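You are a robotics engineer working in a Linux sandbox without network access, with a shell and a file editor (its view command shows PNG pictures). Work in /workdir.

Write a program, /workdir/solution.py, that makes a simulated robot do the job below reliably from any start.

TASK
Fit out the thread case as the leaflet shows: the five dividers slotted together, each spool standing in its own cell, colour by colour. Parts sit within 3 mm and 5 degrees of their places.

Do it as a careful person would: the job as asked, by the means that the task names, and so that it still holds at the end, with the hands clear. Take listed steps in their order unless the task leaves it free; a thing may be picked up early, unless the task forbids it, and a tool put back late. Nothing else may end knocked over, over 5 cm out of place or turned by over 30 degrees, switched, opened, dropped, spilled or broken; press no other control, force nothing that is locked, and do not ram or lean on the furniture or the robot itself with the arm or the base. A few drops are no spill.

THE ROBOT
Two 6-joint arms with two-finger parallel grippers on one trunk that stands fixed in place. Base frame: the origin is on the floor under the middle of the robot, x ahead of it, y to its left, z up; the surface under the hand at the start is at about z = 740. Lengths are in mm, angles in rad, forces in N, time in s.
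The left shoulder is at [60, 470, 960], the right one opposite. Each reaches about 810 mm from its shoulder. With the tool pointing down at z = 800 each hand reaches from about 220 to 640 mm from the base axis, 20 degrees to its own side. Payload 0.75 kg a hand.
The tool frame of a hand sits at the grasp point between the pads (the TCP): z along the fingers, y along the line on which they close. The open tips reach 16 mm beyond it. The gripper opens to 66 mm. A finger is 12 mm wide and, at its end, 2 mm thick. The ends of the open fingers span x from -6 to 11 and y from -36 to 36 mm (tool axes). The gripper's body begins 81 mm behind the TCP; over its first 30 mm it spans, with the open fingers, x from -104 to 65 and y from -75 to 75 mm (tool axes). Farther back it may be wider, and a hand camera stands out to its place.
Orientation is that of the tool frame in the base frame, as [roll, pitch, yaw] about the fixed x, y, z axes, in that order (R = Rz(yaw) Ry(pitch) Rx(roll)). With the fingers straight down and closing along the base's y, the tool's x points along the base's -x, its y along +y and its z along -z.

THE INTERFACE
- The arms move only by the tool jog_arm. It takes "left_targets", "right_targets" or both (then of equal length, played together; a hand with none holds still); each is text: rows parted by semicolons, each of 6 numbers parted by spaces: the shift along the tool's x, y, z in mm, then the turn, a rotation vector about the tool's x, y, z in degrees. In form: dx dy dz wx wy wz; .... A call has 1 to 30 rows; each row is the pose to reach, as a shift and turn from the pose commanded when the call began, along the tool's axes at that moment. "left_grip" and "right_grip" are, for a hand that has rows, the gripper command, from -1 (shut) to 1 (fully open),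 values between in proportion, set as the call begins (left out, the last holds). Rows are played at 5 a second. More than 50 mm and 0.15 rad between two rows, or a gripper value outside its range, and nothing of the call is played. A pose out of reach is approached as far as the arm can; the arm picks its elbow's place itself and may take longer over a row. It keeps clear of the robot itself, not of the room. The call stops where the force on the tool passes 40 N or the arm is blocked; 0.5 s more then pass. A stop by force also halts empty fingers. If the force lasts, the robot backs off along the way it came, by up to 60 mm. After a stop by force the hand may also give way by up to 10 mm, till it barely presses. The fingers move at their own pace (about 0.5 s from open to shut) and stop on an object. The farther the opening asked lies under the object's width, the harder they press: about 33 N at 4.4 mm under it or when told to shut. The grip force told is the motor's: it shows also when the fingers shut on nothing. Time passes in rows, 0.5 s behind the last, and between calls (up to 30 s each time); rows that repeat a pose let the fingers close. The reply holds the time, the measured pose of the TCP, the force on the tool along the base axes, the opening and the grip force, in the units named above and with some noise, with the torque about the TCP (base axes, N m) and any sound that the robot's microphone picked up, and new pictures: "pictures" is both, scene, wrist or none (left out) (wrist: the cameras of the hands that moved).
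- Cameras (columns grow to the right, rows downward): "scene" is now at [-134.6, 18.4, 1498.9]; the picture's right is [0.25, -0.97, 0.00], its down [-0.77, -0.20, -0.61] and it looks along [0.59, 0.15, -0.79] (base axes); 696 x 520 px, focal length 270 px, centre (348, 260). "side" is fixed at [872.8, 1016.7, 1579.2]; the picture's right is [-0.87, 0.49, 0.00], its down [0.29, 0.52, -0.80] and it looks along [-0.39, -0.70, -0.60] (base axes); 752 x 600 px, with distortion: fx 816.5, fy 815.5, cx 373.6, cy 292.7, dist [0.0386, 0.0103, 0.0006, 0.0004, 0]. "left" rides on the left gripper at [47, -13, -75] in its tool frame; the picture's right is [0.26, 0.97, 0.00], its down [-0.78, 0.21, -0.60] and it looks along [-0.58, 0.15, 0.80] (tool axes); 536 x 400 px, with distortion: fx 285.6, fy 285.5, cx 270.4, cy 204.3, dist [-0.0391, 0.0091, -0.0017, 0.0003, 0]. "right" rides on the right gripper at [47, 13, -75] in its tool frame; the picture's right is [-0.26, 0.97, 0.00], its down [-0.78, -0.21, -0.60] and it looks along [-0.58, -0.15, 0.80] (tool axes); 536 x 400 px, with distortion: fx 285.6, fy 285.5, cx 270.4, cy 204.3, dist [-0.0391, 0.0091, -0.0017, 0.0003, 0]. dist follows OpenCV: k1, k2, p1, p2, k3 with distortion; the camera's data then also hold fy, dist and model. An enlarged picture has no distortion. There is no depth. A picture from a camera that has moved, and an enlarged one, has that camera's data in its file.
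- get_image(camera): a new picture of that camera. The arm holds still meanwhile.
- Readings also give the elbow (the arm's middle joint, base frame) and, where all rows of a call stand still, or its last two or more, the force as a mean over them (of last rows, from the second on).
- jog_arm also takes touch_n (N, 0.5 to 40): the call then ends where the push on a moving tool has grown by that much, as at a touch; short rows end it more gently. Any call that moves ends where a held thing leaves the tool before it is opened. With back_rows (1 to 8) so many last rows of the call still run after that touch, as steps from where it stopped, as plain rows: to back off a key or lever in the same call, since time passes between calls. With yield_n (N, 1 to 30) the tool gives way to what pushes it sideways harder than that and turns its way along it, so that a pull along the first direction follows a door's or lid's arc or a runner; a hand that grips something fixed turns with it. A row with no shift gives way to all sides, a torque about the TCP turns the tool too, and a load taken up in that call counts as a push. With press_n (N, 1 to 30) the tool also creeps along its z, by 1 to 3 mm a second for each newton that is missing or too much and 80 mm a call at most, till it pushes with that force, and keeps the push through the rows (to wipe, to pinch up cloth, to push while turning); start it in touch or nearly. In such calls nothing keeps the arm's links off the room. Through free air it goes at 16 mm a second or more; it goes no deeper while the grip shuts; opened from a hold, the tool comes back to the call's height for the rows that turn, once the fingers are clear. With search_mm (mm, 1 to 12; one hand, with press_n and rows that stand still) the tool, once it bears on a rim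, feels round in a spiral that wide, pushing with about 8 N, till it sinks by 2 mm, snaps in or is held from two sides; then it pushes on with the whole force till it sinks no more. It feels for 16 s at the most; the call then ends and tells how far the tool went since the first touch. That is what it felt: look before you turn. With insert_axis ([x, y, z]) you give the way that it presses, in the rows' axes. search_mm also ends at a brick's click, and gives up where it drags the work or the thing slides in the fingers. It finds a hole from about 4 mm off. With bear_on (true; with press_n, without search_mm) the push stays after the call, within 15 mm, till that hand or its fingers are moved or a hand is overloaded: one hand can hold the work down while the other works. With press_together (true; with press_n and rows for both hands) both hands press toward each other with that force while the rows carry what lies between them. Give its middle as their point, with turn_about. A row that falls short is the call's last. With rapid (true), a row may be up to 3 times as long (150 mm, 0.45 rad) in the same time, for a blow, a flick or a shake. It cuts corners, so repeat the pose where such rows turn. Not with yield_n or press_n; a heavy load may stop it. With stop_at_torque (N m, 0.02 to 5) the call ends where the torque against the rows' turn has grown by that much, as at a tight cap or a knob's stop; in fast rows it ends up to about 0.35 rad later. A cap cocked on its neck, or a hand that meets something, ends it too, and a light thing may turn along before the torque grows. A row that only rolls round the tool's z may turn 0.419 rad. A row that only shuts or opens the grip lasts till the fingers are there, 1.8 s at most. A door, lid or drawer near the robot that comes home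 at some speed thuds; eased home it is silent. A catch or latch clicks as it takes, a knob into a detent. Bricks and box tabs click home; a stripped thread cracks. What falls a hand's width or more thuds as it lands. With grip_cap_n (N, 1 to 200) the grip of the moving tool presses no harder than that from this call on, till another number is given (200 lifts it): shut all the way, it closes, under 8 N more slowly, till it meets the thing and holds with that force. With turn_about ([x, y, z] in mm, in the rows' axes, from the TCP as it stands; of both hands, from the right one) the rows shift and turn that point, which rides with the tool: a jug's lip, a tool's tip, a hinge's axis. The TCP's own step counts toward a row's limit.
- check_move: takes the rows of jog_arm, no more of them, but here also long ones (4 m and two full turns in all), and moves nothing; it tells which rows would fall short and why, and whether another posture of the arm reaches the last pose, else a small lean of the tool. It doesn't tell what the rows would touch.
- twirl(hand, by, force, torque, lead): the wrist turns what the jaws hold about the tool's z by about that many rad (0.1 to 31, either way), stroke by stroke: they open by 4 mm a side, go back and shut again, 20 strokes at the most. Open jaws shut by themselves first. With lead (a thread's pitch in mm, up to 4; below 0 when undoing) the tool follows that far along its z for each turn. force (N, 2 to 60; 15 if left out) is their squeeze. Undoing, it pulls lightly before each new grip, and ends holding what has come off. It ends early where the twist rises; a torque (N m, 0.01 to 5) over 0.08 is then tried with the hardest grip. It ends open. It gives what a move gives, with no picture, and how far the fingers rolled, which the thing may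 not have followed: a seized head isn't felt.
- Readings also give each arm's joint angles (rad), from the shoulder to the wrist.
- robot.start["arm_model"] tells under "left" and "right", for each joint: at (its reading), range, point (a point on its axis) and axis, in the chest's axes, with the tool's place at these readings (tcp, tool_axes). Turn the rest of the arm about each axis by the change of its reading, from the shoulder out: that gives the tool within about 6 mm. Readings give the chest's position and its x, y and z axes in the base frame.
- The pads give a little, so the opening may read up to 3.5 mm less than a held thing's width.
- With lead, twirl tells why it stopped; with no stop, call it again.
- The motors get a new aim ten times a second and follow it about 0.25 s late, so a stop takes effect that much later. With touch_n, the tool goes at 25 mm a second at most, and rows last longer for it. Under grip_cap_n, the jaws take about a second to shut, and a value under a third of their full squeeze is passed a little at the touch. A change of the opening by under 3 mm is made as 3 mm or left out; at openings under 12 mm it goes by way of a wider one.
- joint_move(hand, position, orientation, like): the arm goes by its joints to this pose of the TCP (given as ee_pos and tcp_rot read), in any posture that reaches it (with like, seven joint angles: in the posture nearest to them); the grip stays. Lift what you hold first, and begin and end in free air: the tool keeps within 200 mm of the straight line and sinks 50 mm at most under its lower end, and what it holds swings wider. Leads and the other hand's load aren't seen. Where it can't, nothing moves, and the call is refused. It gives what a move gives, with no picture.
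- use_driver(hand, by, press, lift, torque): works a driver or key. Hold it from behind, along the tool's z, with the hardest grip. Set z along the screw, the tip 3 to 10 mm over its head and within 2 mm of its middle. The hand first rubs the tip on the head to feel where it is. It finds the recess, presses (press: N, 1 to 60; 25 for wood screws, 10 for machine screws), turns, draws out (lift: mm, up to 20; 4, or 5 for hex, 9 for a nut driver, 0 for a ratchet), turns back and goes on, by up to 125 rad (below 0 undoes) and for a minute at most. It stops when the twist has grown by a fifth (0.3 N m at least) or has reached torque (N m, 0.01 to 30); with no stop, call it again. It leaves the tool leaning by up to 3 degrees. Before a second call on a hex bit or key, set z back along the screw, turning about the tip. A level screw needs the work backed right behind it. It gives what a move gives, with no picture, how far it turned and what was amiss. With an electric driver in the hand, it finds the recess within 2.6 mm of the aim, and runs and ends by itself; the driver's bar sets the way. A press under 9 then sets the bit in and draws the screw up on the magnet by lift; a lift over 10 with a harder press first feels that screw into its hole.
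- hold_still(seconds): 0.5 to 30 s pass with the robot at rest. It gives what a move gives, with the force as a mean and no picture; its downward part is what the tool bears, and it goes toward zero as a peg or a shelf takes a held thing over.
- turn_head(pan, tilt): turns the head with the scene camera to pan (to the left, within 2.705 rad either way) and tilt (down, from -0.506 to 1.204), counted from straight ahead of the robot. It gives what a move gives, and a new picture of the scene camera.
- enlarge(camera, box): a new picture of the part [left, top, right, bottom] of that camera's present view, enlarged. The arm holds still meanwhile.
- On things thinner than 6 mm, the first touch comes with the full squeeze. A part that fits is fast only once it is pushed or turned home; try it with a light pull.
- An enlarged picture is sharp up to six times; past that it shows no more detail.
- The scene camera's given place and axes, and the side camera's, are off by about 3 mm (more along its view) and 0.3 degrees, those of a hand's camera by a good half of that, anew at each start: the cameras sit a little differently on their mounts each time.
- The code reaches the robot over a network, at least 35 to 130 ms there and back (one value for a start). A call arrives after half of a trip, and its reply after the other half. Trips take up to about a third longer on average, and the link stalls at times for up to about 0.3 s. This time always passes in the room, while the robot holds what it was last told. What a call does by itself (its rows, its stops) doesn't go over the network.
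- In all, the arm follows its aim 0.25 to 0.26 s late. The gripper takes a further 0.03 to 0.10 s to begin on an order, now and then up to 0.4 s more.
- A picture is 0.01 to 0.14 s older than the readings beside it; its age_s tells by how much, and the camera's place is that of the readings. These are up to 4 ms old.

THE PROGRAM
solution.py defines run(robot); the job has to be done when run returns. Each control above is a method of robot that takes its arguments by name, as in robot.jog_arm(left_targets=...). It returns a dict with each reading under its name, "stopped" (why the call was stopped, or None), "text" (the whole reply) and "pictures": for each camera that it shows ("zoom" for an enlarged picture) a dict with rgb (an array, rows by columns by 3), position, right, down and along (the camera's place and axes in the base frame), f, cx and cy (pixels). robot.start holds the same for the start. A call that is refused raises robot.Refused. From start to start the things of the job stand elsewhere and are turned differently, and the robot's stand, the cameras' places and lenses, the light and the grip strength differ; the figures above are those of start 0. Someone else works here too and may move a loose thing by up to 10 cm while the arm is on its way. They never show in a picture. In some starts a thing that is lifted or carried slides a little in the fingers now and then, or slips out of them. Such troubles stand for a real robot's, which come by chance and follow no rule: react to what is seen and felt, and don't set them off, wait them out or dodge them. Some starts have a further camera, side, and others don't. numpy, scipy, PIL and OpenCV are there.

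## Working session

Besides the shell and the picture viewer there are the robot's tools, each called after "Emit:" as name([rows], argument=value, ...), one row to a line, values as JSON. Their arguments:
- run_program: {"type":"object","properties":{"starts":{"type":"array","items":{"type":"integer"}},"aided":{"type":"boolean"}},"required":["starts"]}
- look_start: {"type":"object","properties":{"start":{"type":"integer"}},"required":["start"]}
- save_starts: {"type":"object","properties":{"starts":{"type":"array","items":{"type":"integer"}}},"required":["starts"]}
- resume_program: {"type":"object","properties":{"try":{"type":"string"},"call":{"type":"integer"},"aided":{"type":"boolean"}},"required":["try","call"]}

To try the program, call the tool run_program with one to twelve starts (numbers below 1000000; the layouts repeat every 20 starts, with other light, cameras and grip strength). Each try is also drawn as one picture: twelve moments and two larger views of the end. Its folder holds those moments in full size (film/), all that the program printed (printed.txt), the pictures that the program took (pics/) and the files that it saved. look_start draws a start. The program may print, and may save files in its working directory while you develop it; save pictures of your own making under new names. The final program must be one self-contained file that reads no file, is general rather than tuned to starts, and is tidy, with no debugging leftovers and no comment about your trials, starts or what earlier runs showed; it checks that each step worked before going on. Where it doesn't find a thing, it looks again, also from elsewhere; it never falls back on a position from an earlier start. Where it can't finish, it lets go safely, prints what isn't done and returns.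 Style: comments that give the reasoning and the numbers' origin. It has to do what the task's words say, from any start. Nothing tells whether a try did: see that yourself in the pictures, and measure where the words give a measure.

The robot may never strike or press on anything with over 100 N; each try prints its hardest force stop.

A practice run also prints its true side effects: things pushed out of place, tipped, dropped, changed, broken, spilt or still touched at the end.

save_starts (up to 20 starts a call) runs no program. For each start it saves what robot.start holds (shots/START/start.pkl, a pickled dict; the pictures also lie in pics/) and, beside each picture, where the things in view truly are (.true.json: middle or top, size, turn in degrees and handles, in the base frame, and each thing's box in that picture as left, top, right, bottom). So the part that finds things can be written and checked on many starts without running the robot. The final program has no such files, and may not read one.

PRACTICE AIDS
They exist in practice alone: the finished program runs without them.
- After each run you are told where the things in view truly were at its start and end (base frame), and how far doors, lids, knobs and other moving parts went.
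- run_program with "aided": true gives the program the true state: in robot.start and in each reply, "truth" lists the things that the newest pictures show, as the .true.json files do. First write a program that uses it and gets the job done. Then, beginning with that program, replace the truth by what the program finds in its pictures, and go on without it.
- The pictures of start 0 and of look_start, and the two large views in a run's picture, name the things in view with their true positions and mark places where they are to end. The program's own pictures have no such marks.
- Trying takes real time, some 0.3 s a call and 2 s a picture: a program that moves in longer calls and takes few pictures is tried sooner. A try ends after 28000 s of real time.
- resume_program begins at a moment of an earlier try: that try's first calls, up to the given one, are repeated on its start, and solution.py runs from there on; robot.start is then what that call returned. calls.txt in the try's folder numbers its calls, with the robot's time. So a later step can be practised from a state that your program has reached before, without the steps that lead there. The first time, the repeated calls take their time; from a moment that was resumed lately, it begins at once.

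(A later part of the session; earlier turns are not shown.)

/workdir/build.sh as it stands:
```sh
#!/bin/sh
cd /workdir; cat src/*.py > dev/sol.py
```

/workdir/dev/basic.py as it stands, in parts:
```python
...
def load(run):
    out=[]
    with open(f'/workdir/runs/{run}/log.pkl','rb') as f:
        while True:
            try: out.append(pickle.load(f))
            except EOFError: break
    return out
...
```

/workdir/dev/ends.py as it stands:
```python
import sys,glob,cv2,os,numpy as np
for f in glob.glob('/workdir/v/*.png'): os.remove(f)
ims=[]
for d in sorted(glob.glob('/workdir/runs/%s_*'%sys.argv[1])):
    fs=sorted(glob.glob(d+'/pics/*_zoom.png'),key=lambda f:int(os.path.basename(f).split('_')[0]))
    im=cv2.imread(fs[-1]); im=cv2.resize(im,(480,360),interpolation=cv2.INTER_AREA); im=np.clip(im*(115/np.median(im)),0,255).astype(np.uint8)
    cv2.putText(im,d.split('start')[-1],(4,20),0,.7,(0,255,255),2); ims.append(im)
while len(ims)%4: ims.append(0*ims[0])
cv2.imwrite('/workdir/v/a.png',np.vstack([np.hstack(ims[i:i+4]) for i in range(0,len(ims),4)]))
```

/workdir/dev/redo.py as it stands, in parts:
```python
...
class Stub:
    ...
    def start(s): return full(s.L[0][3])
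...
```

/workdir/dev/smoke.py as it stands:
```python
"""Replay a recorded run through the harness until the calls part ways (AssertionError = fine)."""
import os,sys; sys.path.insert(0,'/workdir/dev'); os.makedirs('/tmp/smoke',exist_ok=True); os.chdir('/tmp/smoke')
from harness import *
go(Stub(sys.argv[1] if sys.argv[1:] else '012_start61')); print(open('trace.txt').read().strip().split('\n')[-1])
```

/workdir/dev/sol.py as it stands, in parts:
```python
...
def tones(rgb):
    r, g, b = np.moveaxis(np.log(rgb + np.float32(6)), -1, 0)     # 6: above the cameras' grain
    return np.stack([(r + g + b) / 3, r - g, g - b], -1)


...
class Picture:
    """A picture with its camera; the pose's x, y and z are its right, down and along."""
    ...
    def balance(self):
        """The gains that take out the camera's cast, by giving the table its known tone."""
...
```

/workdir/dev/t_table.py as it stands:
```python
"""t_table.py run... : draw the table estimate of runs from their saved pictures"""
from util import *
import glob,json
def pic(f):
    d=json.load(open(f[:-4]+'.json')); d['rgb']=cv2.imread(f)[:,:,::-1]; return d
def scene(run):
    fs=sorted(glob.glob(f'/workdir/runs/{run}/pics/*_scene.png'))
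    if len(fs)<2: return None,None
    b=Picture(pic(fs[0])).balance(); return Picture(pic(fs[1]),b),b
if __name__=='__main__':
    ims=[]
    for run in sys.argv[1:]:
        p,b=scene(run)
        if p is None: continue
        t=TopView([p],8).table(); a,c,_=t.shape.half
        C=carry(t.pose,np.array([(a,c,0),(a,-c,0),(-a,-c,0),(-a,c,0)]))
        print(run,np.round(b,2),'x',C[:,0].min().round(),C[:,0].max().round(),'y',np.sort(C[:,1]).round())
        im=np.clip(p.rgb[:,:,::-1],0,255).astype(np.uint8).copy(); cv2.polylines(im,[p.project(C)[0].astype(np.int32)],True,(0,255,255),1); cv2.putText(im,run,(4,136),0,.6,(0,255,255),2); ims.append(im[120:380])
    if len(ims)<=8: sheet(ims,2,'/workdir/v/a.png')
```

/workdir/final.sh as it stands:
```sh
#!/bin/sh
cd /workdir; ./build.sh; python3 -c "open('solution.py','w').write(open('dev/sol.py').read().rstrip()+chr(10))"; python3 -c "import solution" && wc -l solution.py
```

```bash
cd /workdir; sed -n 1,76p src/a_head.py; grep -n "def balance" -B60 -A30 src/c_fit.py | sed -n 1,130p
```

```text
"""Fit out the thread case: slot in the five dividers, then stand the twelve spools in their cells.

The program keeps a model of the table in which every part has its known shape and a pose. The head
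camera finds the parts. From then on each look, by a hand's camera and the head's together, fits the
model's edges to the pictures; that follows what has moved and teaches the arm its own errors. After
any mishap the hands draw back, the table is looked over, and the work goes on from what is seen.
"""

import collections
import contextlib
import functools
import itertools
import operator

import cv2
import numpy as np
from scipy.spatial.transform import Rotation

cv2.setNumThreads(1)

# ---------------------------------------------------------------------------------------------
# Poses: 4 x 4 matrices in mm. A twist is a shift (mm) and a rotation vector (rad).
# ---------------------------------------------------------------------------------------------

X, Y, Z = np.eye(3)
DEG = np.pi / 180
inv, norm = np.linalg.inv, np.linalg.norm
by_score = operator.itemgetter(0)   # options are tuples that begin with their cost or merit


def unit(v):
    return v / np.maximum(norm(v, axis=-1, keepdims=True), 1e-12)


def frame(rot, pos):
    pose = np.eye(4)
    pose[:3, :3], pose[:3, 3] = rot, pos
    return pose


def shift(x=0.0, y=0.0, z=0.0):
    return frame(np.eye(3), (x, y, z))


def turn(vector):
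    return frame(cv2.Rodrigues(np.asarray(vector, float))[0], 0)


def carry(pose, points):
    return np.asarray(points, float) @ pose[:3, :3].T + pose[:3, 3]


def twist_to(goal, pose):
    """The twist, in base axes and about the pose's own origin, that takes pose to goal."""
    spin = Rotation.from_matrix(goal[:3, :3] @ pose[:3, :3].T).as_rotvec()
    return np.r_[goal[:3, 3] - pose[:3, 3], spin]


def twisted(pose, twist, about=None):
    about = pose[:3, 3] if about is None else about
    return shift(*(about + twist[:3])) @ turn(twist[3:]) @ shift(*-about) @ pose


def heading(vector):
    return np.arctan2(vector[1], vector[0])


def wrapped(angle):
    return (angle + np.pi) % (2 * np.pi) - np.pi


def lean(pose):
    """The angle between the pose's z axis and straight up."""
    return np.arccos(np.clip(pose[2, 2], -1, 1))


1-# ---------------------------------------------------------------------------------------------
2-# Measuring: the parts' edges are drawn into the pictures and moved until they meet the real ones.
3-# ---------------------------------------------------------------------------------------------
4-
5-def tones(rgb):
6-    r, g, b = np.moveaxis(np.log(rgb + np.float32(6)), -1, 0)     # 6: above the cameras' grain
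7-    return np.stack([(r + g + b) / 3, r - g, g - b], -1)
8-
9-
10-def likeness(tone, stuff):
11-    """0..1: how well tones pass for that stuff; long-tailed, since shadows are tinted."""
12-    expected = TONE[stuff]
13-    off = tone - expected
14-    # The 6 that is added before the log makes a colour paler in deep shade.
15-    pale = (1 - 6 * np.exp(-tone[..., :1])) / (1 - 6 * np.exp(-expected[..., :1]))
16-    off[..., 1:] += expected[..., 1:] * (1 - pale)
17-    off[..., 0] = np.maximum(off[..., 0], 0.5 * off[..., 0] - 0.3)     # shade can be deep
18-    return (1 + ((off / TONE_SPREAD[stuff]) ** 2).sum(-1) / 8) ** -3
19-
20-
21-class Picture:
22-    """A picture with its camera; the pose's x, y and z are its right, down and along."""
23-
24-    def __init__(self, data, balance=1.0):
25-        self.rgb = np.asarray(data["rgb"], np.float32) * np.float32(balance)
26-        self.size = np.array(self.rgb.shape[1::-1])
27-        self.focal = np.array([data["f"], data.get("fy", data["f"])])
28-        self.centre = np.array([data["cx"], data["cy"]]) - 0.5     # the data count from a corner
29-        self.dist = np.array(data.get("dist", np.zeros(5)), float)
30-        u, _, v = np.linalg.svd(np.c_[data["right"], data["down"], data["along"]])
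31-        self.pose = frame(u @ v, data["position"])
32-        self.hidden = np.zeros(self.rgb.shape[:2], np.uint8)      # where the robot is in the way
33-
34-    def project(self, points):
35-        """The pixels of points in the base frame, and their depths."""
36-        local = (np.atleast_2d(points) - self.pose[:3, 3]) @ self.pose[:3, :3]
37-        x, y = (local[:, :2] / np.maximum(local[:, 2:], 1)).T
38-        k1, k2, p1, p2, k3 = self.dist
39-        r2 = np.minimum(x * x + y * y, 2)
40-        gain = 1 + r2 * (k1 + r2 * (k2 + r2 * k3)) + 2 * np.clip(p1 * y + p2 * x, -0.01, 0.01)
41-        return np.c_[x * gain + p2 * r2, y * gain + p1 * r2] * self.focal + self.centre, local[:, 2]
42-
43-    def rays(self, pixels):
44-        flat = (np.reshape(pixels, (-1, 1, 2)) - self.centre) / self.focal
45-        flat = cv2.undistortPoints(flat, np.eye(3), self.dist)[:, 0]
46-        return unit(np.c_[flat, np.ones(len(flat))]) @ self.pose[:3, :3].T
47-
48-    def shows(self, pixels):
49-        cell = np.clip(np.round(pixels), 0, self.size - 1).astype(int)
50-        inside = ((pixels > 1) & (pixels < self.size - 2)).all(-1)
51-        return inside & (self.hidden[cell[..., 1], cell[..., 0]] == 0)
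52-
53-    def colours(self, pixels):
54-        return cv2.remap(self.rgb, pixels.astype(np.float32), None, cv2.INTER_LINEAR,
55-                         borderMode=cv2.BORDER_REPLICATE)
56-
57:    def balance(self):
58-        """The gains that take out the camera's cast, by giving the table its known tone."""
59-        tone = tones(cv2.blur(self.rgb, (5, 5))[self.hidden == 0]) - TONE[STUFF["table"]]
60-        bright = np.percentile(tone[:, 0], 90)          # 0.1 to 0.6 if it is well exposed
61-        near = abs(tone - (bright - np.clip(bright, 0.1, 0.6), 0, 0)) < (0.5, 0.14, 0.14)
62-        table = tone[near.all(1)]
63-        light, red, yellow = np.median(table, 0) if len(table) > 5000 else (0, 0, 0)
64-        return np.exp(-np.array([red, 0, -yellow]) + (red - yellow) / 3 - light)
65-
66-    def develop(self, contrast, lift):
67-        """Multiply all tones by contrast, and then make them lighter by lift."""
68-        self.rgb = np.float32(np.exp(lift) * (self.rgb + 6) ** contrast - 6)
69-
70-    def hide(self, corners):
71-        """Leave out what lies behind the convex hull of these points."""
72-        pixels, depth = self.project(corners)
73-        if (depth > 1).sum() > 2:
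74-            hull = cv2.convexHull(np.clip(pixels[depth > 1], -9000, 9000).astype(np.int32))
75-            cv2.fillConvexPoly(self.hidden, hull, 1)
76-
77-
78-def cast(bodies, eye, rays):
79-    """What each ray meets first: distance, stuff, and a number for the face (-1: the table)."""
80-    distance = np.full(len(rays), np.inf)
81-    stuff, face = np.full(len(rays), STUFF["table"]), np.full(len(rays), -1)
82-    for number, body in enumerate(bodies):
83-        middle = body.middle - eye
84-        near = np.flatnonzero(middle @ middle - (rays @ middle) ** 2 < body.shape.radius ** 2)
85-        if len(near):
86-            hit = body.shape.cast(carry(inv(body.pose), eye), rays[near] @ body.pose[:3, :3])
87-            first = hit[0] < distance[near]
```

```bash
cd /workdir; ./build.sh; cat > dev/t_dark.py <<'E'
import sys, pickle, glob, numpy as np
sys.path.insert(0,'/workdir/dev')
import sol
for d in sorted(glob.glob('/workdir/shots/10??')):
    s=pickle.load(open(d+'/start.pkl','rb'))
    out=[]
    for c in ('scene','left','right'):
        p=s['pictures'][c]
        t=sol.tones(np.asarray(p['rgb'],dtype=np.float32).reshape(-1,3))
        b=sol.Picture(p).balance()
        out.append("%s p90 %.2f bal %s"%(c[0],np.percentile(t[:,0],90)-4.6,np.round(np.ravel(b),2)))
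    print(d[-4:],' | '.join(out))
E
python3 dev/t_dark.py
```

```text
1020 s p90 0.18 bal [1.07 1.11 1.05] | l p90 0.28 bal [0.85 0.85 0.83] | r p90 0.13 bal [1.03 0.97 0.91]
1021 s p90 0.26 bal [0.99 1.04 1.05] | l p90 0.23 bal [0.95 0.91 0.93] | r p90 0.27 bal [0.85 0.82 0.81]
1022 s p90 0.34 bal [1.08 1.09 1.04] | l p90 0.35 bal [0.85 0.83 0.82] | r p90 0.26 bal [0.95 0.92 0.91]
1023 s p90 0.34 bal [1.   1.   0.95] | l p90 0.31 bal [0.83 0.83 0.83] | r p90 0.38 bal [0.76 0.78 0.8 ]
1024 s p90 0.29 bal [1.01 1.03 1.01] | l p90 0.26 bal [0.92 0.85 0.81] | r p90 0.12 bal [0.98 0.97 0.95]
1025 s p90 0.35 bal [1.09 1.17 1.15] | l p90 0.41 bal [0.79 0.82 0.81] | r p90 0.30 bal [0.86 0.83 0.8 ]
1026 s p90 0.02 bal [1.14 1.15 1.09] | l p90 0.34 bal [0.8  0.81 0.83] | r p90 0.39 bal [0.76 0.75 0.73]
1027 s p90 0.43 bal [0.92 0.94 0.91] | l p90 0.45 bal [0.85 0.83 0.79] | r p90 0.33 bal [0.85 0.84 0.8 ]
1028 s p90 0.18 bal [1.06 1.15 1.16] | l p90 0.20 bal [1.   1.   1.01] | r p90 0.26 bal [0.87 0.86 0.84]
1029 s p90 0.35 bal [0.99 0.99 0.92] | l p90 0.34 bal [0.83 0.81 0.81] | r p90 0.18 bal [1.   0.97 0.91]
1030 s p90 0.31 bal [1.01 1.03 1.01] | l p90 0.32 bal [0.79 0.79 0.81] | r p90 0.36 bal [0.79 0.75 0.71]
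1031 s p90 0.20 bal [1.18 1.23 1.19] | l p90 0.29 bal [0.86 0.86 0.84] | r p90 0.30 bal [0.85 0.83 0.78]
1032 s p90 0.21 bal [1.18 1.22 1.19] | l p90 0.28 bal [0.9  0.89 0.89] | r p90 0.28 bal [0.85 0.85 0.87]
1033 s p90 0.30 bal [1.09 1.1  1.06] | l p90 0.25 bal [0.96 0.98 0.96] | r p90 0.34 bal [0.84 0.8  0.75]
1034 s p90 0.28 bal [1.11 1.12 1.12] | l p90 0.28 bal [0.86 0.87 0.88] | r p90 0.22 bal [0.95 0.89 0.83]
1035 s p90 0.40 bal [1.18 1.2  1.14] | l p90 0.24 bal [0.98 0.97 0.95] | r p90 0.04 bal [1.17 1.07 0.97]
1036 s p90 0.40 bal [1.08 1.18 1.15] | l p90 0.41 bal [0.74 0.79 0.81] | r p90 0.42 bal [0.85 0.81 0.75]
1037 s p90 0.22 bal [0.95 0.98 0.94] | l p90 0.36 bal [0.88 0.94 1.  ] | r p90 0.03 bal [1.09 1.05 1.03]
1038 s p90 0.50 bal [1.   1.1  1.12] | l p90 0.49 bal [0.74 0.75 0.74] | r p90 0.38 bal [0.87 0.89 0.91]
1039 s p90 0.26 bal [1.17 1.22 1.17] | l p90 0.36 bal [0.84 0.84 0.82] | r p90 0.22 bal [0.91 0.9  0.87]
1040 s p90 0.24 bal [1.13 1.23 1.23] | l p90 0.33 bal [0.76 0.79 0.79] | r p90 0.26 bal [0.87 0.85 0.81]
1041 s p90 0.50 bal [0.98 1.05 1.03] | l p90 0.29 bal [0.85 0.88 0.9 ] | r p90 0.20 bal [0.92 0.91 0.91]
1042 s p90 0.50 bal [0.99 1.04 1.05] | l p90 0.40 bal [0.83 0.81 0.81] | r p90 0.19 bal [0.91 0.92 0.94]
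1043 s p90 0.44 bal [0.92 0.99 0.99] | l p90 0.32 bal [0.87 0.88 0.86] | r p90 0.40 bal [0.8  0.78 0.74]
1044 s p90 0.45 bal [1.   1.06 1.03] | l p90 0.32 bal [0.81 0.82 0.8 ] | r p90 0.35 bal [0.81 0.81 0.78]
1045 s p90 0.38 bal [1.03 1.08 1.09] | l p90 0.29 bal [0.9  0.92 0.96] | r p90 0.26 bal [0.88 0.87 0.84]
1046 s p90 0.16 bal [1.16 1.2  1.17] | l p90 0.49 bal [0.78 0.79 0.82] | r p90 0.37 bal [0.8  0.79 0.78]
1047 s p90 0.09 bal [1.14 1.21 1.2 ] | l p90 0.29 bal [0.86 0.86 0.89] | r p90 0.05 bal [1.09 1.07 1.03]
1048 s p90 0.30 bal [0.97 1.04 1.01] | l p90 0.22 bal [0.93 0.97 0.97] | r p90 0.05 bal [1.09 1.17 1.13]
1049 s p90 0.24 bal [1.11 1.09 1.01] | l p90 0.37 bal [0.8  0.84 0.88] | r p90 0.26 bal [0.92 0.91 0.87]
1050 s p90 0.28 bal [1.03 1.09 1.06] | l p90 0.30 bal [0.8  0.83 0.82] | r p90 0.33 bal [0.83 0.8  0.75]
1051 s p90 0.50 bal [1.01 1.04 1.05] | l p90 0.43 bal [0.79 0.79 0.77] | r p90 0.26 bal [0.88 0.84 0.8 ]
1052 s p90 0.13 bal [1.21 1.26 1.25] | l p90 0.25 bal [0.9  0.89 0.89] | r p90 0.26 bal [0.89 0.89 0.86]
1053 s p90 0.40 bal [1.1  1.06 0.97] | l p90 0.41 bal [0.84 0.82 0.8 ] | r p90 0.29 bal [0.9  0.85 0.79]
1054 s p90 0.37 bal [0.89 0.93 0.91] | l p90 0.38 bal [0.81 0.8  0.8 ] | r p90 0.18 bal [0.98 0.95 0.92]
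1055 s p90 0.18 bal [1.02 1.06 1.01] | l p90 0.31 bal [0.85 0.83 0.81] | r p90 0.33 bal [0.84 0.8  0.75]
1056 s p90 0.23 bal [0.97 1.04 1.07] | l p90 0.39 bal [0.74 0.77 0.82] | r p90 0.18 bal [1.   0.94 0.88]
1057 s p90 0.37 bal [1.08 1.16 1.16] | l p90 0.39 bal [0.78 0.8  0.81] | r p90 0.09 bal [1.1  1.06 0.98]
1058 s p90 0.16 bal [1.14 1.21 1.15] | l p90 0.28 bal [0.83 0.87 0.87] | r p90 0.19 bal [0.92 0.93 0.88]
1059 s p90 0.23 bal [1.24 1.17 1.11] | l p90 0.43 bal [0.77 0.78 0.8 ] | r p90 0.43 bal [0.74 0.76 0.77]
```

```bash
cd /workdir; rm -rf shots/10??; timeout 400 python3 dev/t_survey.py 025_start519 2>&1 | tail -30
```

```text
519 white 380,-181 5.05 grey  244,-249 4.57 black 406,-325 3.78
```

```bash
cd /workdir; awk 'length>100' src/*.py; ./final.sh; python3 dev/smoke.py 2>&1 | tail -3; cp solution.py dev/sol_026.py; wc -l solution.py; df -h /workdir | tail -1
```

```text
2155 solution.py
AssertionError((29, 'jog_arm', 'enlarge'))
[28] END t=52 cpu 7 real 7 offs 76.4 137.6 152.9
2155 solution.py
/dev/vda        252G   20G   62G  24% /
```

```bash
cd /workdir; cmp solution.py dev/sol_026.py && echo same; ls runs | tail -3
```

```text
same
025_start517
025_start518
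025_start519
```

Emit:
run_program(starts=[519,600,601,602,603,604,605,606,607,608,609])

```text
start 519: the program ran to its end; ended at 814 s after 610 calls; force stops 0; side effects: none; picture: runs/029_start519/film.png
truly, at the start (base frame, mm): thread case middle [363.0, 41.0, 761.0], turned 138.0 degrees; long divider middle [408.0, 433.0, 763.0], turned -7.0 degrees; long divider middle [390.0, 290.0, 763.0], turned -7.0 degrees; short divider middle [404.0, 397.0, 763.0], turned -7.0 degrees; short divider middle [399.0, 362.0, 763.0], turned -7.0 degrees; short divider middle [395.0, 326.0, 763.0], turned -7.0 degrees; cotton spool middle [384.0, -250.0, 778.0], turned -90.0 degrees; cotton spool middle [248.0, -318.0, 778.0], turned -90.0 degrees; cotton spool middle [455.0, -158.0, 778.0], turned 77.0 degrees; cotton spool middle [316.0, -250.0, 778.0], turned -90.0 degrees; cotton spool middle [567.0, -302.0, 770.0], turned 121.0 degrees; cotton spool middle [227.0, -176.0, 778.0], turned -169.0 degrees; cotton spool middle [316.0, -318.0, 778.0], turned -90.0 degrees; cotton spool middle [452.0, -250.0, 778.0], turned -90.0 degrees; cotton spool middle [316.0, -182.0, 778.0], turned -90.0 degrees; cotton spool middle [384.0, -182.0, 778.0], turned -90.0 degrees
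truly, at the end (base frame, mm): thread case middle [361.0, 44.0, 761.0], turned 138.0 degrees; long divider middle [373.0, 57.0, 767.0], turned -42.0 degrees; long divider middle [338.0, 18.0, 767.0], turned -42.0 degrees; short divider middle [316.0, 72.0, 767.0], turned 48.0 degrees; short divider middle [355.0, 37.0, 767.0], turned 48.0 degrees; short divider middle [394.0, 3.0, 767.0], turned -132.0 degrees; cotton spool middle [378.0, -54.0, 782.0], turned 58.0 degrees; cotton spool middle [341.0, -20.0, 782.0], turned -122.0 degrees; cotton spool middle [302.0, 15.0, 782.0], turned -125.0 degrees; cotton spool middle [263.0, 51.0, 782.0], turned 148.0 degrees; cotton spool middle [413.0, -14.0, 782.0], turned 159.0 degrees; cotton spool middle [374.0, 20.0, 782.0], turned -70.0 degrees; cotton spool middle [336.0, 54.0, 782.0], turned 68.0 degrees; cotton spool middle [297.0, 89.0, 782.0], turned 58.0 degrees; cotton spool middle [448.0, 25.0, 782.0], turned 59.0 degrees; cotton spool middle [410.0, 60.0, 782.0], turned -2.0 degrees

start 600: the program ran to its end; ended at 1234 s after 887 calls; force stops 0; side effects: none; picture: runs/029_start600/film.png
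truly, at the start (base frame, mm): thread case middle [420.0, 64.0, 761.0], turned 37.0 degrees; long divider middle [400.0, 438.0, 763.0], turned 13.0 degrees; long divider middle [432.0, 298.0, 763.0], turned 13.0 degrees; short divider middle [408.0, 403.0, 763.0], turned 13.0 degrees; short divider middle [416.0, 368.0, 763.0], turned 13.0 degrees; short divider middle [424.0, 333.0, 763.0], turned 13.0 degrees; cotton spool middle [434.0, -250.0, 778.0], turned -90.0 degrees; cotton spool middle [277.0, -333.0, 778.0], turned 31.0 degrees; cotton spool middle [532.0, -163.0, 778.0], turned -9.0 degrees; cotton spool middle [366.0, -250.0, 778.0], turned -90.0 degrees; cotton spool middle [502.0, -318.0, 778.0], turned -90.0 degrees; cotton spool middle [213.0, -159.0, 757.0], turned 89.0 degrees; cotton spool middle [366.0, -318.0, 778.0], turned -90.0 degrees; cotton spool middle [502.0, -250.0, 778.0], turned -90.0 degrees; cotton spool middle [366.0, -182.0, 778.0], turned -90.0 degrees; cotton spool middle [434.0, -182.0, 778.0], turned -90.0 degrees
truly, at the end (base frame, mm): thread case middle [413.0, 72.0, 761.0], turned 37.0 degrees; long divider middle [391.0, 100.0, 767.0], turned -143.0 degrees; long divider middle [423.0, 59.0, 767.0], turned -143.0 degrees; short divider middle [407.0, 80.0, 767.0], turned -53.0 degrees; short divider middle [366.0, 48.0, 767.0], turned -53.0 degrees; short divider middle [449.0, 111.0, 767.0], turned -53.0 degrees; cotton spool middle [315.0, 75.0, 782.0], turned 57.0 degrees; cotton spool middle [355.0, 106.0, 782.0], turned 134.0 degrees; cotton spool middle [396.0, 137.0, 782.0], turned -92.0 degrees; cotton spool middle [438.0, 169.0, 782.0], turned -153.0 degrees; cotton spool middle [345.0, 32.0, 782.0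], turned 27.0 degrees; cotton spool middle [387.0, 64.0, 782.0], turned 21.0 degrees; cotton spool middle [428.0, 95.0, 782.0], turned 97.0 degrees; cotton spool middle [470.0, 127.0, 782.0], turned -83.0 degrees; cotton spool middle [377.0, -9.0, 782.0], turned -42.0 degrees; cotton spool middle [418.0, 24.0, 782.0], turned 67.0 degrees
While trying to stand the orange spool in its cell: the orange spool is not where it was expected

start 601: the program ran to its end; ended at 1244 s after 877 calls; force stops 0; side effects: none; picture: runs/029_start601/film.png
truly, at the start (base frame, mm): thread case middle [373.0, 58.0, 761.0], turned -18.0 degrees; long divider middle [466.0, 481.0, 763.0], turned -22.0 degrees; long divider middle [412.0, 348.0, 763.0], turned -22.0 degrees; short divider middle [453.0, 448.0, 763.0], turned -22.0 degrees; short divider middle [439.0, 415.0, 763.0], turned -22.0 degrees; short divider middle [426.0, 381.0, 763.0], turned -22.0 degrees; cotton spool middle [434.0, -200.0, 778.0], turned -90.0 degrees; cotton spool middle [298.0, -268.0, 778.0], turned -90.0 degrees; cotton spool middle [536.0, -136.0, 778.0], turned -115.0 degrees; cotton spool middle [366.0, -200.0, 778.0], turned -90.0 degrees; cotton spool middle [592.0, -270.0, 770.0], turned -63.0 degrees; cotton spool middle [298.0, -132.0, 778.0], turned -90.0 degrees; cotton spool middle [366.0, -268.0, 778.0], turned -90.0 degrees; cotton spool middle [502.0, -200.0, 778.0], turned -90.0 degrees; cotton spool middle [366.0, -132.0, 778.0], turned -90.0 degrees; cotton spool middle [434.0, -132.0, 778.0], turned -90.0 degrees
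truly, at the end (base frame, mm): thread case middle [375.0, 73.0, 761.0], turned -19.0 degrees; long divider middle [387.0, 106.0, 767.0], turned -19.0 degrees; long divider middle [370.0, 57.0, 767.0], turned -19.0 degrees; short divider middle [329.0, 98.0, 767.0], turned -109.0 degrees; short divider middle [379.0, 81.0, 767.0], turned -109.0 degrees; short divider middle [428.0, 64.0, 767.0], turned -109.0 degrees; cotton spool middle [322.0, 156.0, 782.0], turned 142.0 degrees; cotton spool middle [371.0, 137.0, 782.0], turned -60.0 degrees; cotton spool middle [419.0, 122.0, 782.0], turned 78.0 degrees; cotton spool middle [468.0, 105.0, 782.0], turned 120.0 degrees; cotton spool middle [306.0, 106.0, 782.0], turned -2.0 degrees; cotton spool middle [354.0, 90.0, 782.0], turned -169.0 degrees; cotton spool middle [403.0, 72.0, 782.0], turned 140.0 degrees; cotton spool middle [453.0, 57.0, 782.0], turned -9.0 degrees; cotton spool middle [287.0, 57.0, 782.0], turned 0.0 degrees; cotton spool middle [337.0, 40.0, 782.0], turned 81.0 degrees
While trying to stand the red spool in its cell: the red spool is not where it was expected
While trying to stand the orange spool in its cell: the right arm was stopped (stopped in row 6 (right hand): the held thing left the tool; the commanded pose is now the measured one)

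start 602: the program ran to its end; ended at 1075 s after 802 calls; force stops 0; side effects: none; picture: runs/029_start602/film.png
truly, at the start (base frame, mm): thread case middle [427.0, 96.0, 761.0], turned 177.0 degrees; long divider middle [430.0, 446.0, 763.0], turned 32.0 degrees; long divider middle [506.0, 324.0, 763.0], turned 32.0 degrees; short divider middle [449.0, 416.0, 763.0], turned 32.0 degrees; short divider middle [468.0, 385.0, 763.0], turned 32.0 degrees; short divider middle [487.0, 354.0, 763.0], turned 32.0 degrees; cotton spool middle [481.0, -201.0, 778.0], turned -87.0 degrees; cotton spool middle [349.0, -277.0, 778.0], turned -87.0 degrees; cotton spool middle [575.0, -97.0, 778.0], turned 140.0 degrees; cotton spool middle [413.0, -205.0, 778.0], turned -87.0 degrees; cotton spool middle [553.0, -266.0, 778.0], turned -87.0 degrees; cotton spool middle [347.0, -113.0, 778.0], turned 39.0 degrees; cotton spool middle [417.0, -273.0, 778.0], turned -87.0 degrees; cotton spool middle [549.0, -198.0, 778.0], turned -87.0 degrees; cotton spool middle [410.0, -137.0, 778.0], turned -87.0 degrees; cotton spool middle [478.0, -134.0, 778.0], turned -87.0 degrees
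truly, at the end (base frame, mm): thread case middle [425.0, 97.0, 761.0], turned 177.0 degrees; long divider middle [426.0, 114.0, 767.0], turned -3.0 degrees; long divider middle [423.0, 62.0, 767.0], turned 177.0 degrees; short divider middle [373.0, 91.0, 767.0], turned -93.0 degrees; short divider middle [425.0, 88.0, 767.0], turned -93.0 degrees; short divider middle [477.0, 85.0, 767.0], turned 87.0 degrees; cotton spool middle [501.0, 33.0, 782.0], turned -121.0 degrees; cotton spool middle [448.0, 35.0, 782.0], turned 170.0 degrees; cotton spool middle [397.0, 38.0, 782.0], turned 148.0 degrees; cotton spool middle [343.0, 41.0, 782.0], turned -10.0 degrees; cotton spool middle [503.0, 83.0, 782.0], turned -30.0 degrees; cotton spool middle [451.0, 87.0, 782.0], turned 156.0 degrees; cotton spool middle [400.0, 90.0, 782.0], turned 30.0 degrees; cotton spool middle [346.0, 93.0, 782.0], turned -10.0 degrees; cotton spool middle [506.0, 136.0, 782.0], turned -30.0 degrees; cotton spool middle [454.0, 138.0, 782.0], turned -110.0 degrees
While trying to stand the red spool in its cell: the red spool is not where it was expected

start 603: the program ran to its end; ended at 1280 s after 920 calls; force stops 0; side effects: none; picture: runs/029_start603/film.png
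truly, at the start (base frame, mm): thread case middle [492.0, 55.0, 761.0], turned 59.0 degrees; long divider middle [382.0, 391.0, 763.0], turned 0.0 degrees; long divider middle [381.0, 247.0, 763.0], turned 0.0 degrees; short divider middle [382.0, 355.0, 763.0], turned 0.0 degrees; short divider middle [382.0, 319.0, 763.0], turned 0.0 degrees; short divider middle [381.0, 283.0, 763.0], turned 0.0 degrees; cotton spool middle [484.0, -250.0, 778.0], turned -90.0 degrees; cotton spool middle [347.0, -340.0, 778.0], turned 23.0 degrees; cotton spool middle [577.0, -181.0, 778.0], turned -65.0 degrees; cotton spool middle [416.0, -250.0, 778.0], turned -90.0 degrees; cotton spool middle [552.0, -318.0, 778.0], turned -90.0 degrees; cotton spool middle [348.0, -94.0, 757.0], turned 7.0 degrees; cotton spool middle [416.0, -318.0, 778.0], turned -90.0 degrees; cotton spool middle [552.0, -250.0, 778.0], turned -90.0 degrees; cotton spool middle [416.0, -182.0, 778.0], turned -90.0 degrees; cotton spool middle [490.0, -148.0, 778.0], turned -63.0 degrees
truly, at the end (base frame, mm): thread case middle [473.0, 36.0, 761.0], turned 59.0 degrees; long divider middle [443.0, 54.0, 767.0], turned -121.0 degrees; long divider middle [488.0, 27.0, 767.0], turned -121.0 degrees; short divider middle [493.0, 85.0, 767.0], turned -31.0 degrees; short divider middle [465.0, 41.0, 767.0], turned -31.0 degrees; short divider middle [438.0, -4.0, 767.0], turned -31.0 degrees; cotton spool middle [381.0, 1.0, 782.0], turned 130.0 degrees; cotton spool middle [407.0, 46.0, 782.0], turned -108.0 degrees; cotton spool middle [434.0, 90.0, 782.0], turned 24.0 degrees; cotton spool middle [462.0, 133.0, 782.0], turned -79.0 degrees; cotton spool middle [424.0, -26.0, 782.0], turned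 -41.0 degrees; cotton spool middle [452.0, 18.0, 782.0], turned -9.0 degrees; cotton spool middle [479.0, 63.0, 782.0], turned -82.0 degrees; cotton spool middle [507.0, 106.0, 782.0], turned -91.0 degrees; cotton spool middle [469.0, -53.0, 782.0], turned -21.0 degrees; cotton spool middle [496.0, -9.0, 782.0], turned 96.0 degrees

start 604: the program ran to its end; ended at 1091 s after 832 calls; force stops 0; side effects: none; picture: runs/029_start604/film.png
truly, at the start (base frame, mm): thread case middle [554.0, -24.0, 761.0], turned -100.0 degrees; long divider middle [507.0, 339.0, 763.0], turned -16.0 degrees; long divider middle [468.0, 201.0, 763.0], turned -16.0 degrees; short divider middle [497.0, 305.0, 763.0], turned -16.0 degrees; short divider middle [488.0, 270.0, 763.0], turned -16.0 degrees; short divider middle [478.0, 235.0, 763.0], turned -16.0 degrees; cotton spool middle [534.0, -350.0, 778.0], turned -90.0 degrees; cotton spool middle [398.0, -417.0, 778.0], turned -90.0 degrees; cotton spool middle [601.0, -254.0, 778.0], turned -7.0 degrees; cotton spool middle [466.0, -350.0, 778.0], turned -90.0 degrees; cotton spool middle [620.0, -416.0, 778.0], turned -90.0 degrees; cotton spool middle [389.0, -255.0, 778.0], turned 30.0 degrees; cotton spool middle [466.0, -418.0, 778.0], turned -90.0 degrees; cotton spool middle [602.0, -350.0, 778.0], turned -90.0 degrees; cotton spool middle [467.0, -282.0, 778.0], turned -90.0 degrees; cotton spool middle [535.0, -282.0, 778.0], turned -90.0 degrees
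truly, at the end (base frame, mm): thread case middle [516.0, -15.0, 761.0], turned -81.0 degrees; long divider middle [499.0, -17.0, 767.0], turned -81.0 degrees; long divider middle [551.0, -9.0, 767.0], turned -81.0 degrees; short divider middle [517.0, 38.0, 767.0], turned 9.0 degrees; short divider middle [525.0, -13.0, 767.0], turned 9.0 degrees; short divider middle [534.0, -64.0, 767.0], turned 9.0 degrees; cotton spool middle [564.0, 72.0, 782.0], turned 19.0 degrees; cotton spool middle [571.0, 21.0, 782.0], turned -151.0 degrees; cotton spool middle [581.0, -30.0, 782.0], turned 92.0 degrees; cotton spool middle [590.0, -81.0, 782.0], turned -161.0 degrees; cotton spool middle [512.0, 64.0, 782.0], turned -61.0 degrees; cotton spool middle [521.0, 14.0, 782.0], turned -60.0 degrees; cotton spool middle [531.0, -38.0, 782.0], turned 29.0 degrees; cotton spool middle [538.0, -90.0, 782.0], turned -11.0 degrees; cotton spool middle [461.0, 56.0, 782.0], turned -162.0 degrees; cotton spool middle [470.0, 5.0, 782.0], turned 19.0 degrees
While trying to stand the brown spool in its cell: the brown spool is not where it was expected

start 605: the program ran to its end; ended at 1046 s after 831 calls; force stops 0; side effects: none; picture: runs/029_start605/film.png
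truly, at the start (base frame, mm): thread case middle [414.0, 61.0, 761.0], turned 103.0 degrees; long divider middle [439.0, 429.0, 763.0], turned -21.0 degrees; long divider middle [387.0, 295.0, 763.0], turned -21.0 degrees; short divider middle [426.0, 395.0, 763.0], turned -21.0 degrees; short divider middle [413.0, 362.0, 763.0], turned -21.0 degrees; short divider middle [400.0, 328.0, 763.0], turned -21.0 degrees; cotton spool middle [434.0, -250.0, 778.0], turned -90.0 degrees; cotton spool middle [281.0, -345.0, 778.0], turned 102.0 degrees; cotton spool middle [499.0, -149.0, 778.0], turned 167.0 degrees; cotton spool middle [366.0, -250.0, 778.0], turned -90.0 degrees; cotton spool middle [677.0, -249.0, 770.0], turned -46.0 degrees; cotton spool middle [289.0, -171.0, 778.0], turned 125.0 degrees; cotton spool middle [366.0, -318.0, 778.0], turned -90.0 degrees; cotton spool middle [536.0, -244.0, 778.0], turned -85.0 degrees; cotton spool middle [366.0, -182.0, 778.0], turned -90.0 degrees; cotton spool middle [434.0, -182.0, 778.0], turned -90.0 degrees
truly, at the end (base frame, mm): thread case middle [412.0, 63.0, 761.0], turned 103.0 degrees; long divider middle [378.0, 56.0, 767.0], turned -77.0 degrees; long divider middle [429.0, 67.0, 767.0], turned -77.0 degrees; short divider middle [393.0, 112.0, 767.0], turned 13.0 degrees; short divider middle [404.0, 61.0, 767.0], turned 13.0 degrees; short divider middle [415.0, 11.0, 767.0], turned 13.0 degrees; cotton spool middle [369.0, -26.0, 782.0], turned -57.0 degrees; cotton spool middle [359.0, 25.0, 782.0], turned -115.0 degrees; cotton spool middle [348.0, 76.0, 782.0], turned -100.0 degrees; cotton spool middle [335.0, 127.0, 782.0], turned -157.0 degrees; cotton spool middle [422.0, -14.0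, 782.0], turned -83.0 degrees; cotton spool middle [408.0, 36.0, 782.0], turned -152.0 degrees; cotton spool middle [399.0, 87.0, 782.0], turned -148.0 degrees; cotton spool middle [386.0, 138.0, 782.0], turned -42.0 degrees; cotton spool middle [472.0, -3.0, 782.0], turned 23.0 degrees; cotton spool middle [460.0, 47.0, 782.0], turned -47.0 degrees

start 606: the program ran to its end; ended at 940 s after 662 calls; force stops 0; side effects: none; picture: runs/029_start606/film.png
truly, at the start (base frame, mm): thread case middle [365.0, 48.0, 761.0], turned 31.0 degrees; long divider middle [385.0, 423.0, 763.0], turned 10.0 degrees; long divider middle [410.0, 281.0, 763.0], turned 10.0 degrees; short divider middle [391.0, 388.0, 763.0], turned 10.0 degrees; short divider middle [397.0, 352.0, 763.0], turned 10.0 degrees; short divider middle [403.0, 317.0, 763.0], turned 10.0 degrees; cotton spool middle [382.0, -250.0, 778.0], turned -81.0 degrees; cotton spool middle [258.0, -337.0, 778.0], turned -81.0 degrees; cotton spool middle [475.0, -161.0, 778.0], turned -177.0 degrees; cotton spool middle [315.0, -260.0, 778.0], turned -81.0 degrees; cotton spool middle [460.0, -307.0, 778.0], turned -81.0 degrees; cotton spool middle [238.0, -203.0, 778.0], turned -81.0 degrees; cotton spool middle [325.0, -327.0, 778.0], turned -81.0 degrees; cotton spool middle [453.0, -229.0, 778.0], turned -149.0 degrees; cotton spool middle [305.0, -193.0, 778.0], turned -81.0 degrees; cotton spool middle [372.0, -182.0, 778.0], turned -81.0 degrees
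truly, at the end (base frame, mm): thread case middle [365.0, 49.0, 761.0], turned 31.0 degrees; long divider middle [347.0, 79.0, 767.0], turned -149.0 degrees; long divider middle [374.0, 34.0, 767.0], turned -149.0 degrees; short divider middle [316.0, 30.0, 767.0], turned -59.0 degrees; short divider middle [360.0, 56.0, 767.0], turned -59.0 degrees; short divider middle [405.0, 84.0, 767.0], turned -59.0 degrees; cotton spool middle [266.0, 61.0, 782.0], turned 30.0 degrees; cotton spool middle [311.0, 88.0, 782.0], turned 70.0 degrees; cotton spool middle [357.0, 115.0, 782.0], turned -46.0 degrees; cotton spool middle [400.0, 141.0, 782.0], turned -121.0 degrees; cotton spool middle [293.0, 16.0, 782.0], turned 69.0 degrees; cotton spool middle [338.0, 44.0, 782.0], turned -150.0 degrees; cotton spool middle [383.0, 70.0, 782.0], turned 60.0 degrees; cotton spool middle [428.0, 98.0, 782.0], turned -6.0 degrees; cotton spool middle [321.0, -28.0, 782.0], turned -60.0 degrees; cotton spool middle [365.0, -2.0, 782.0], turned -31.0 degrees

start 607: the program ran to its end; ended at 1189 s after 850 calls; force stops 0; side effects: none; picture: runs/029_start607/film.png
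truly, at the start (base frame, mm): thread case middle [415.0, -128.0, 761.0], turned -99.0 degrees; long divider middle [365.0, 273.0, 763.0], turned 25.0 degrees; long divider middle [426.0, 142.0, 763.0], turned 25.0 degrees; short divider middle [380.0, 240.0, 763.0], turned 25.0 degrees; short divider middle [395.0, 208.0, 763.0], turned 25.0 degrees; short divider middle [411.0, 175.0, 763.0], turned 25.0 degrees; cotton spool middle [430.0, -405.0, 778.0], turned -91.0 degrees; cotton spool middle [206.0, -491.0, 757.0], turned 87.0 degrees; cotton spool middle [500.0, -339.0, 778.0], turned -91.0 degrees; cotton spool middle [362.0, -404.0, 778.0], turned -91.0 degrees; cotton spool middle [497.0, -475.0, 778.0], turned -91.0 degrees; cotton spool middle [263.0, -330.0, 778.0], turned 74.0 degrees; cotton spool middle [361.0, -472.0, 778.0], turned -91.0 degrees; cotton spool middle [498.0, -407.0, 778.0], turned -91.0 degrees; cotton spool middle [364.0, -336.0, 778.0], turned -91.0 degrees; cotton spool middle [436.0, -305.0, 778.0], turned 2.0 degrees
truly, at the end (base frame, mm): thread case middle [407.0, -122.0, 761.0], turned -100.0 degrees; long divider middle [390.0, -119.0, 767.0], turned 80.0 degrees; long divider middle [441.0, -128.0, 767.0], turned 80.0 degrees; short divider middle [425.0, -73.0, 767.0], turned 170.0 degrees; short divider middle [416.0, -123.0, 767.0], turned 170.0 degrees; short divider middle [407.0, -175.0, 767.0], turned -10.0 degrees; cotton spool middle [481.0, -56.0, 782.0], turned 29.0 degrees; cotton spool middle [471.0, -106.0, 782.0], turned 158.0 degrees; cotton spool middle [463.0, -157.0, 782.0], turned 109.0 degrees; cotton spool middle [453.0, -209.0, 782.0], turned 99.0 degrees; cotton spool middle [428.0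, -47.0, 782.0], turned 69.0 degrees; cotton spool middle [420.0, -98.0, 782.0], turned 175.0 degrees; cotton spool middle [410.0, -149.0, 782.0], turned 149.0 degrees; cotton spool middle [402.0, -200.0, 782.0], turned 149.0 degrees; cotton spool middle [378.0, -38.0, 782.0], turned 99.0 degrees; cotton spool middle [369.0, -90.0, 782.0], turned -167.0 degrees

start 608: the program ran to its end; ended at 992 s after 728 calls; force stops 0; side effects: none; picture: runs/029_start608/film.png
truly, at the start (base frame, mm): thread case middle [487.0, -47.0, 761.0], turned 60.0 degrees; long divider middle [425.0, 305.0, 763.0], turned 5.0 degrees; long divider middle [436.0, 162.0, 763.0], turned 5.0 degrees; short divider middle [428.0, 269.0, 763.0], turned 5.0 degrees; short divider middle [431.0, 233.0, 763.0], turned 5.0 degrees; short divider middle [434.0, 197.0, 763.0], turned 5.0 degrees; cotton spool middle [484.0, -350.0, 778.0], turned -90.0 degrees; cotton spool middle [333.0, -503.0, 757.0], turned 4.0 degrees; cotton spool middle [542.0, -249.0, 778.0], turned -17.0 degrees; cotton spool middle [416.0, -350.0, 778.0], turned -90.0 degrees; cotton spool middle [691.0, -416.0, 770.0], turned 26.0 degrees; cotton spool middle [354.0, -275.0, 778.0], turned -128.0 degrees; cotton spool middle [411.0, -449.0, 778.0], turned 117.0 degrees; cotton spool middle [571.0, -357.0, 778.0], turned 151.0 degrees; cotton spool middle [416.0, -282.0, 778.0], turned -90.0 degrees; cotton spool middle [484.0, -282.0, 778.0], turned -90.0 degrees
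truly, at the end (base frame, mm): thread case middle [475.0, -43.0, 761.0], turned 69.0 degrees; long divider middle [443.0, -30.0, 767.0], turned -111.0 degrees; long divider middle [491.0, -49.0, 767.0], turned -111.0 degrees; short divider middle [485.0, 9.0, 767.0], turned -21.0 degrees; short divider middle [467.0, -39.0, 767.0], turned -21.0 degrees; short divider middle [448.0, -88.0, 767.0], turned -21.0 degrees; cotton spool middle [391.0, -94.0, 782.0], turned 49.0 degrees; cotton spool middle [409.0, -46.0, 782.0], turned 18.0 degrees; cotton spool middle [427.0, 3.0, 782.0], turned 72.0 degrees; cotton spool middle [446.0, 52.0, 782.0], turned 39.0 degrees; cotton spool middle [440.0, -113.0, 782.0], turned 135.0 degrees; cotton spool middle [456.0, -65.0, 782.0], turned 42.0 degrees; cotton spool middle [475.0, -15.0, 782.0], turned -113.0 degrees; cotton spool middle [495.0, 33.0, 782.0], turned -90.0 degrees; cotton spool middle [488.0, -131.0, 782.0], turned -12.0 degrees; cotton spool middle [506.0, -83.0, 782.0], turned -1.0 degrees

start 609: the program ran to its end; ended at 1165 s after 854 calls; force stops 0; side effects: none; picture: runs/029_start609/film.png
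truly, at the start (base frame, mm): thread case middle [441.0, -28.0, 761.0], turned -15.0 degrees; long divider middle [457.0, 314.0, 763.0], turned -19.0 degrees; long divider middle [411.0, 178.0, 763.0], turned -19.0 degrees; short divider middle [446.0, 280.0, 763.0], turned -19.0 degrees; short divider middle [434.0, 246.0, 763.0], turned -19.0 degrees; short divider middle [422.0, 212.0, 763.0], turned -19.0 degrees; cotton spool middle [434.0, -350.0, 778.0], turned -90.0 degrees; cotton spool middle [291.0, -448.0, 778.0], turned -157.0 degrees; cotton spool middle [589.0, -293.0, 757.0], turned -94.0 degrees; cotton spool middle [366.0, -350.0, 778.0], turned -90.0 degrees; cotton spool middle [502.0, -418.0, 778.0], turned -90.0 degrees; cotton spool middle [270.0, -255.0, 778.0], turned 92.0 degrees; cotton spool middle [366.0, -418.0, 778.0], turned -90.0 degrees; cotton spool middle [502.0, -350.0, 778.0], turned -90.0 degrees; cotton spool middle [366.0, -282.0, 778.0], turned -90.0 degrees; cotton spool middle [434.0, -282.0, 778.0], turned -90.0 degrees
truly, at the end (base frame, mm): thread case middle [430.0, -18.0, 761.0], turned -15.0 degrees; long divider middle [440.0, 16.0, 767.0], turned -15.0 degrees; long divider middle [426.0, -34.0, 767.0], turned -15.0 degrees; short divider middle [383.0, 5.0, 767.0], turned -105.0 degrees; short divider middle [433.0, -9.0, 767.0], turned -105.0 degrees; short divider middle [483.0, -23.0, 767.0], turned -105.0 degrees; cotton spool middle [372.0, 62.0, 782.0], turned 15.0 degrees; cotton spool middle [421.0, 48.0, 782.0], turned -52.0 degrees; cotton spool middle [471.0, 35.0, 782.0], turned 72.0 degrees; cotton spool middle [522.0, 21.0, 782.0], turned 14.0 degrees; cotton spool middle [357.0, 11.0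, 782.0], turned 65.0 degrees; cotton spool middle [407.0, -3.0, 782.0], turned -174.0 degrees; cotton spool middle [457.0, -16.0, 782.0], turned 25.0 degrees; cotton spool middle [508.0, -29.0, 782.0], turned 5.0 degrees; cotton spool middle [344.0, -39.0, 782.0], turned -96.0 degrees; cotton spool middle [393.0, -53.0, 782.0], turned 94.0 degrees
```

```bash
cd /workdir; cd dev; cat sc2.py; cat > e029.txt <<'E'
519 361 44 138 373 57 338 18 316 72 355 37 394 3 378 -54 341 -20 302 15 263 51 413 -14 374 20 336 54 297 89 448 25 410 60
600 413 72 37 391 100 423 59 407 80 366 48 449 111 315 75 355 106 396 137 438 169 345 32 387 64 428 95 470 127 377 -9 418 24
601 375 73 -19 387 106 370 57 329 98 379 81 428 64 322 156 371 137 419 122 468 105 306 106 354 90 403 72 453 57 287 57 337 40
602 425 97 177 426 114 423 62 373 91 425 88 477 85 501 33 448 35 397 38 343 41 503 83 451 87 400 90 346 93 506 136 454 138
603 473 36 59 443 54 488 27 493 85 465 41 438 -4 381 1 407 46 434 90 462 133 424 -26 452 18 479 63 507 106 469 -53 496 -9
604 516 -15 -81 499 -17 551 -9 517 38 525 -13 534 -64 564 72 571 21 581 -30 590 -81 512 64 521 14 531 -38 538 -90 461 56 470 5
605 412 63 103 378 56 429 67 393 112 404 61 415 11 369 -26 359 25 348 76 335 127 422 -14 408 36 399 87 386 138 472 -3 460 47
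606 365 49 31 347 79 374 34 316 30 360 56 405 84 266 61 311 88 357 115 400 141 293 16 338 44 383 70 428 98 321 -28 365 -2
607 407 -122 -100 390 -119 441 -128 425 -73 416 -123 407 -175 481 -56 471 -106 463 -157 453 -209 428 -47 420 -98 410 -149 402 -200 378 -38 369 -90
608 475 -43 69 443 -30 491 -49 485 9 467 -39 448 -88 391 -94 409 -46 427 3 446 52 440 -113 456 -65 475 -15 495 33 488 -131 506 -83
609 430 -18 -15 440 16 426 -34 383 5 433 -9 483 -23 372 62 421 48 471 35 522 21 357 11 407 -3 457 -16 508 -29 344 -39 393 -53
E
python3 sc2.py < e029.txt; cd ..; rm -f v/*.png; python3 dev/ends.py 029
```

```text
"""sc2.py: lines on stdin 'start cx cy yaw  10 divider xy  20 spool xy' -> true errors"""
from score import *
for l in sys.stdin:
    v=np.array(l.split(),float); assert len(v)==34,len(v)
    D=v[4:14].reshape(5,2); S=v[14:].reshape(10,2); C=casepose(v[1:3],v[3],D)
    print(int(v[0]),'div %.1f'%max(min(norm(carry(C,s[:3,3])[:2]-d) for s in SLOTS) for d in D),'spools',' '.join('%.1f'%norm(carry(C,c[:3,3])[:2]-s) for c,s in zip(CELLS,S)))
519 div 0.6 spools 0.9 1.7 1.3 0.8 0.7 0.5 0.7 0.3 0.9 1.4
600 div 0.6 spools 1.8 0.8 0.7 1.0 0.4 0.5 0.2 0.7 0.4 1.7
601 div 0.7 spools 0.4 1.9 0.9 1.1 1.5 0.3 0.8 1.4 0.9 0.6
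602 div 0.4 spools 1.7 0.4 1.2 1.2 0.9 0.5 1.4 1.1 0.7 0.7
603 div 0.6 spools 0.6 0.7 0.5 1.4 0.9 0.4 0.2 1.7 0.3 0.5
604 div 0.8 spools 0.1 1.3 0.7 1.4 0.7 1.5 1.9 0.5 0.6 0.9
605 div 0.8 spools 1.0 0.6 1.1 1.3 1.6 1.3 1.1 0.8 0.7 0.3
606 div 0.7 spools 0.7 0.4 1.3 0.6 0.7 0.8 0.4 1.4 0.6 0.7
607 div 0.6 spools 0.5 1.2 1.3 0.6 1.4 0.3 1.3 0.5 0.3 1.1
608 div 0.6 spools 0.9 0.9 0.7 0.2 1.4 1.9 1.1 0.4 0.7 0.6
609 div 0.5 spools 0.7 0.5 1.0 0.6 0.8 1.1 0.9 0.7 0.4 1.2
```

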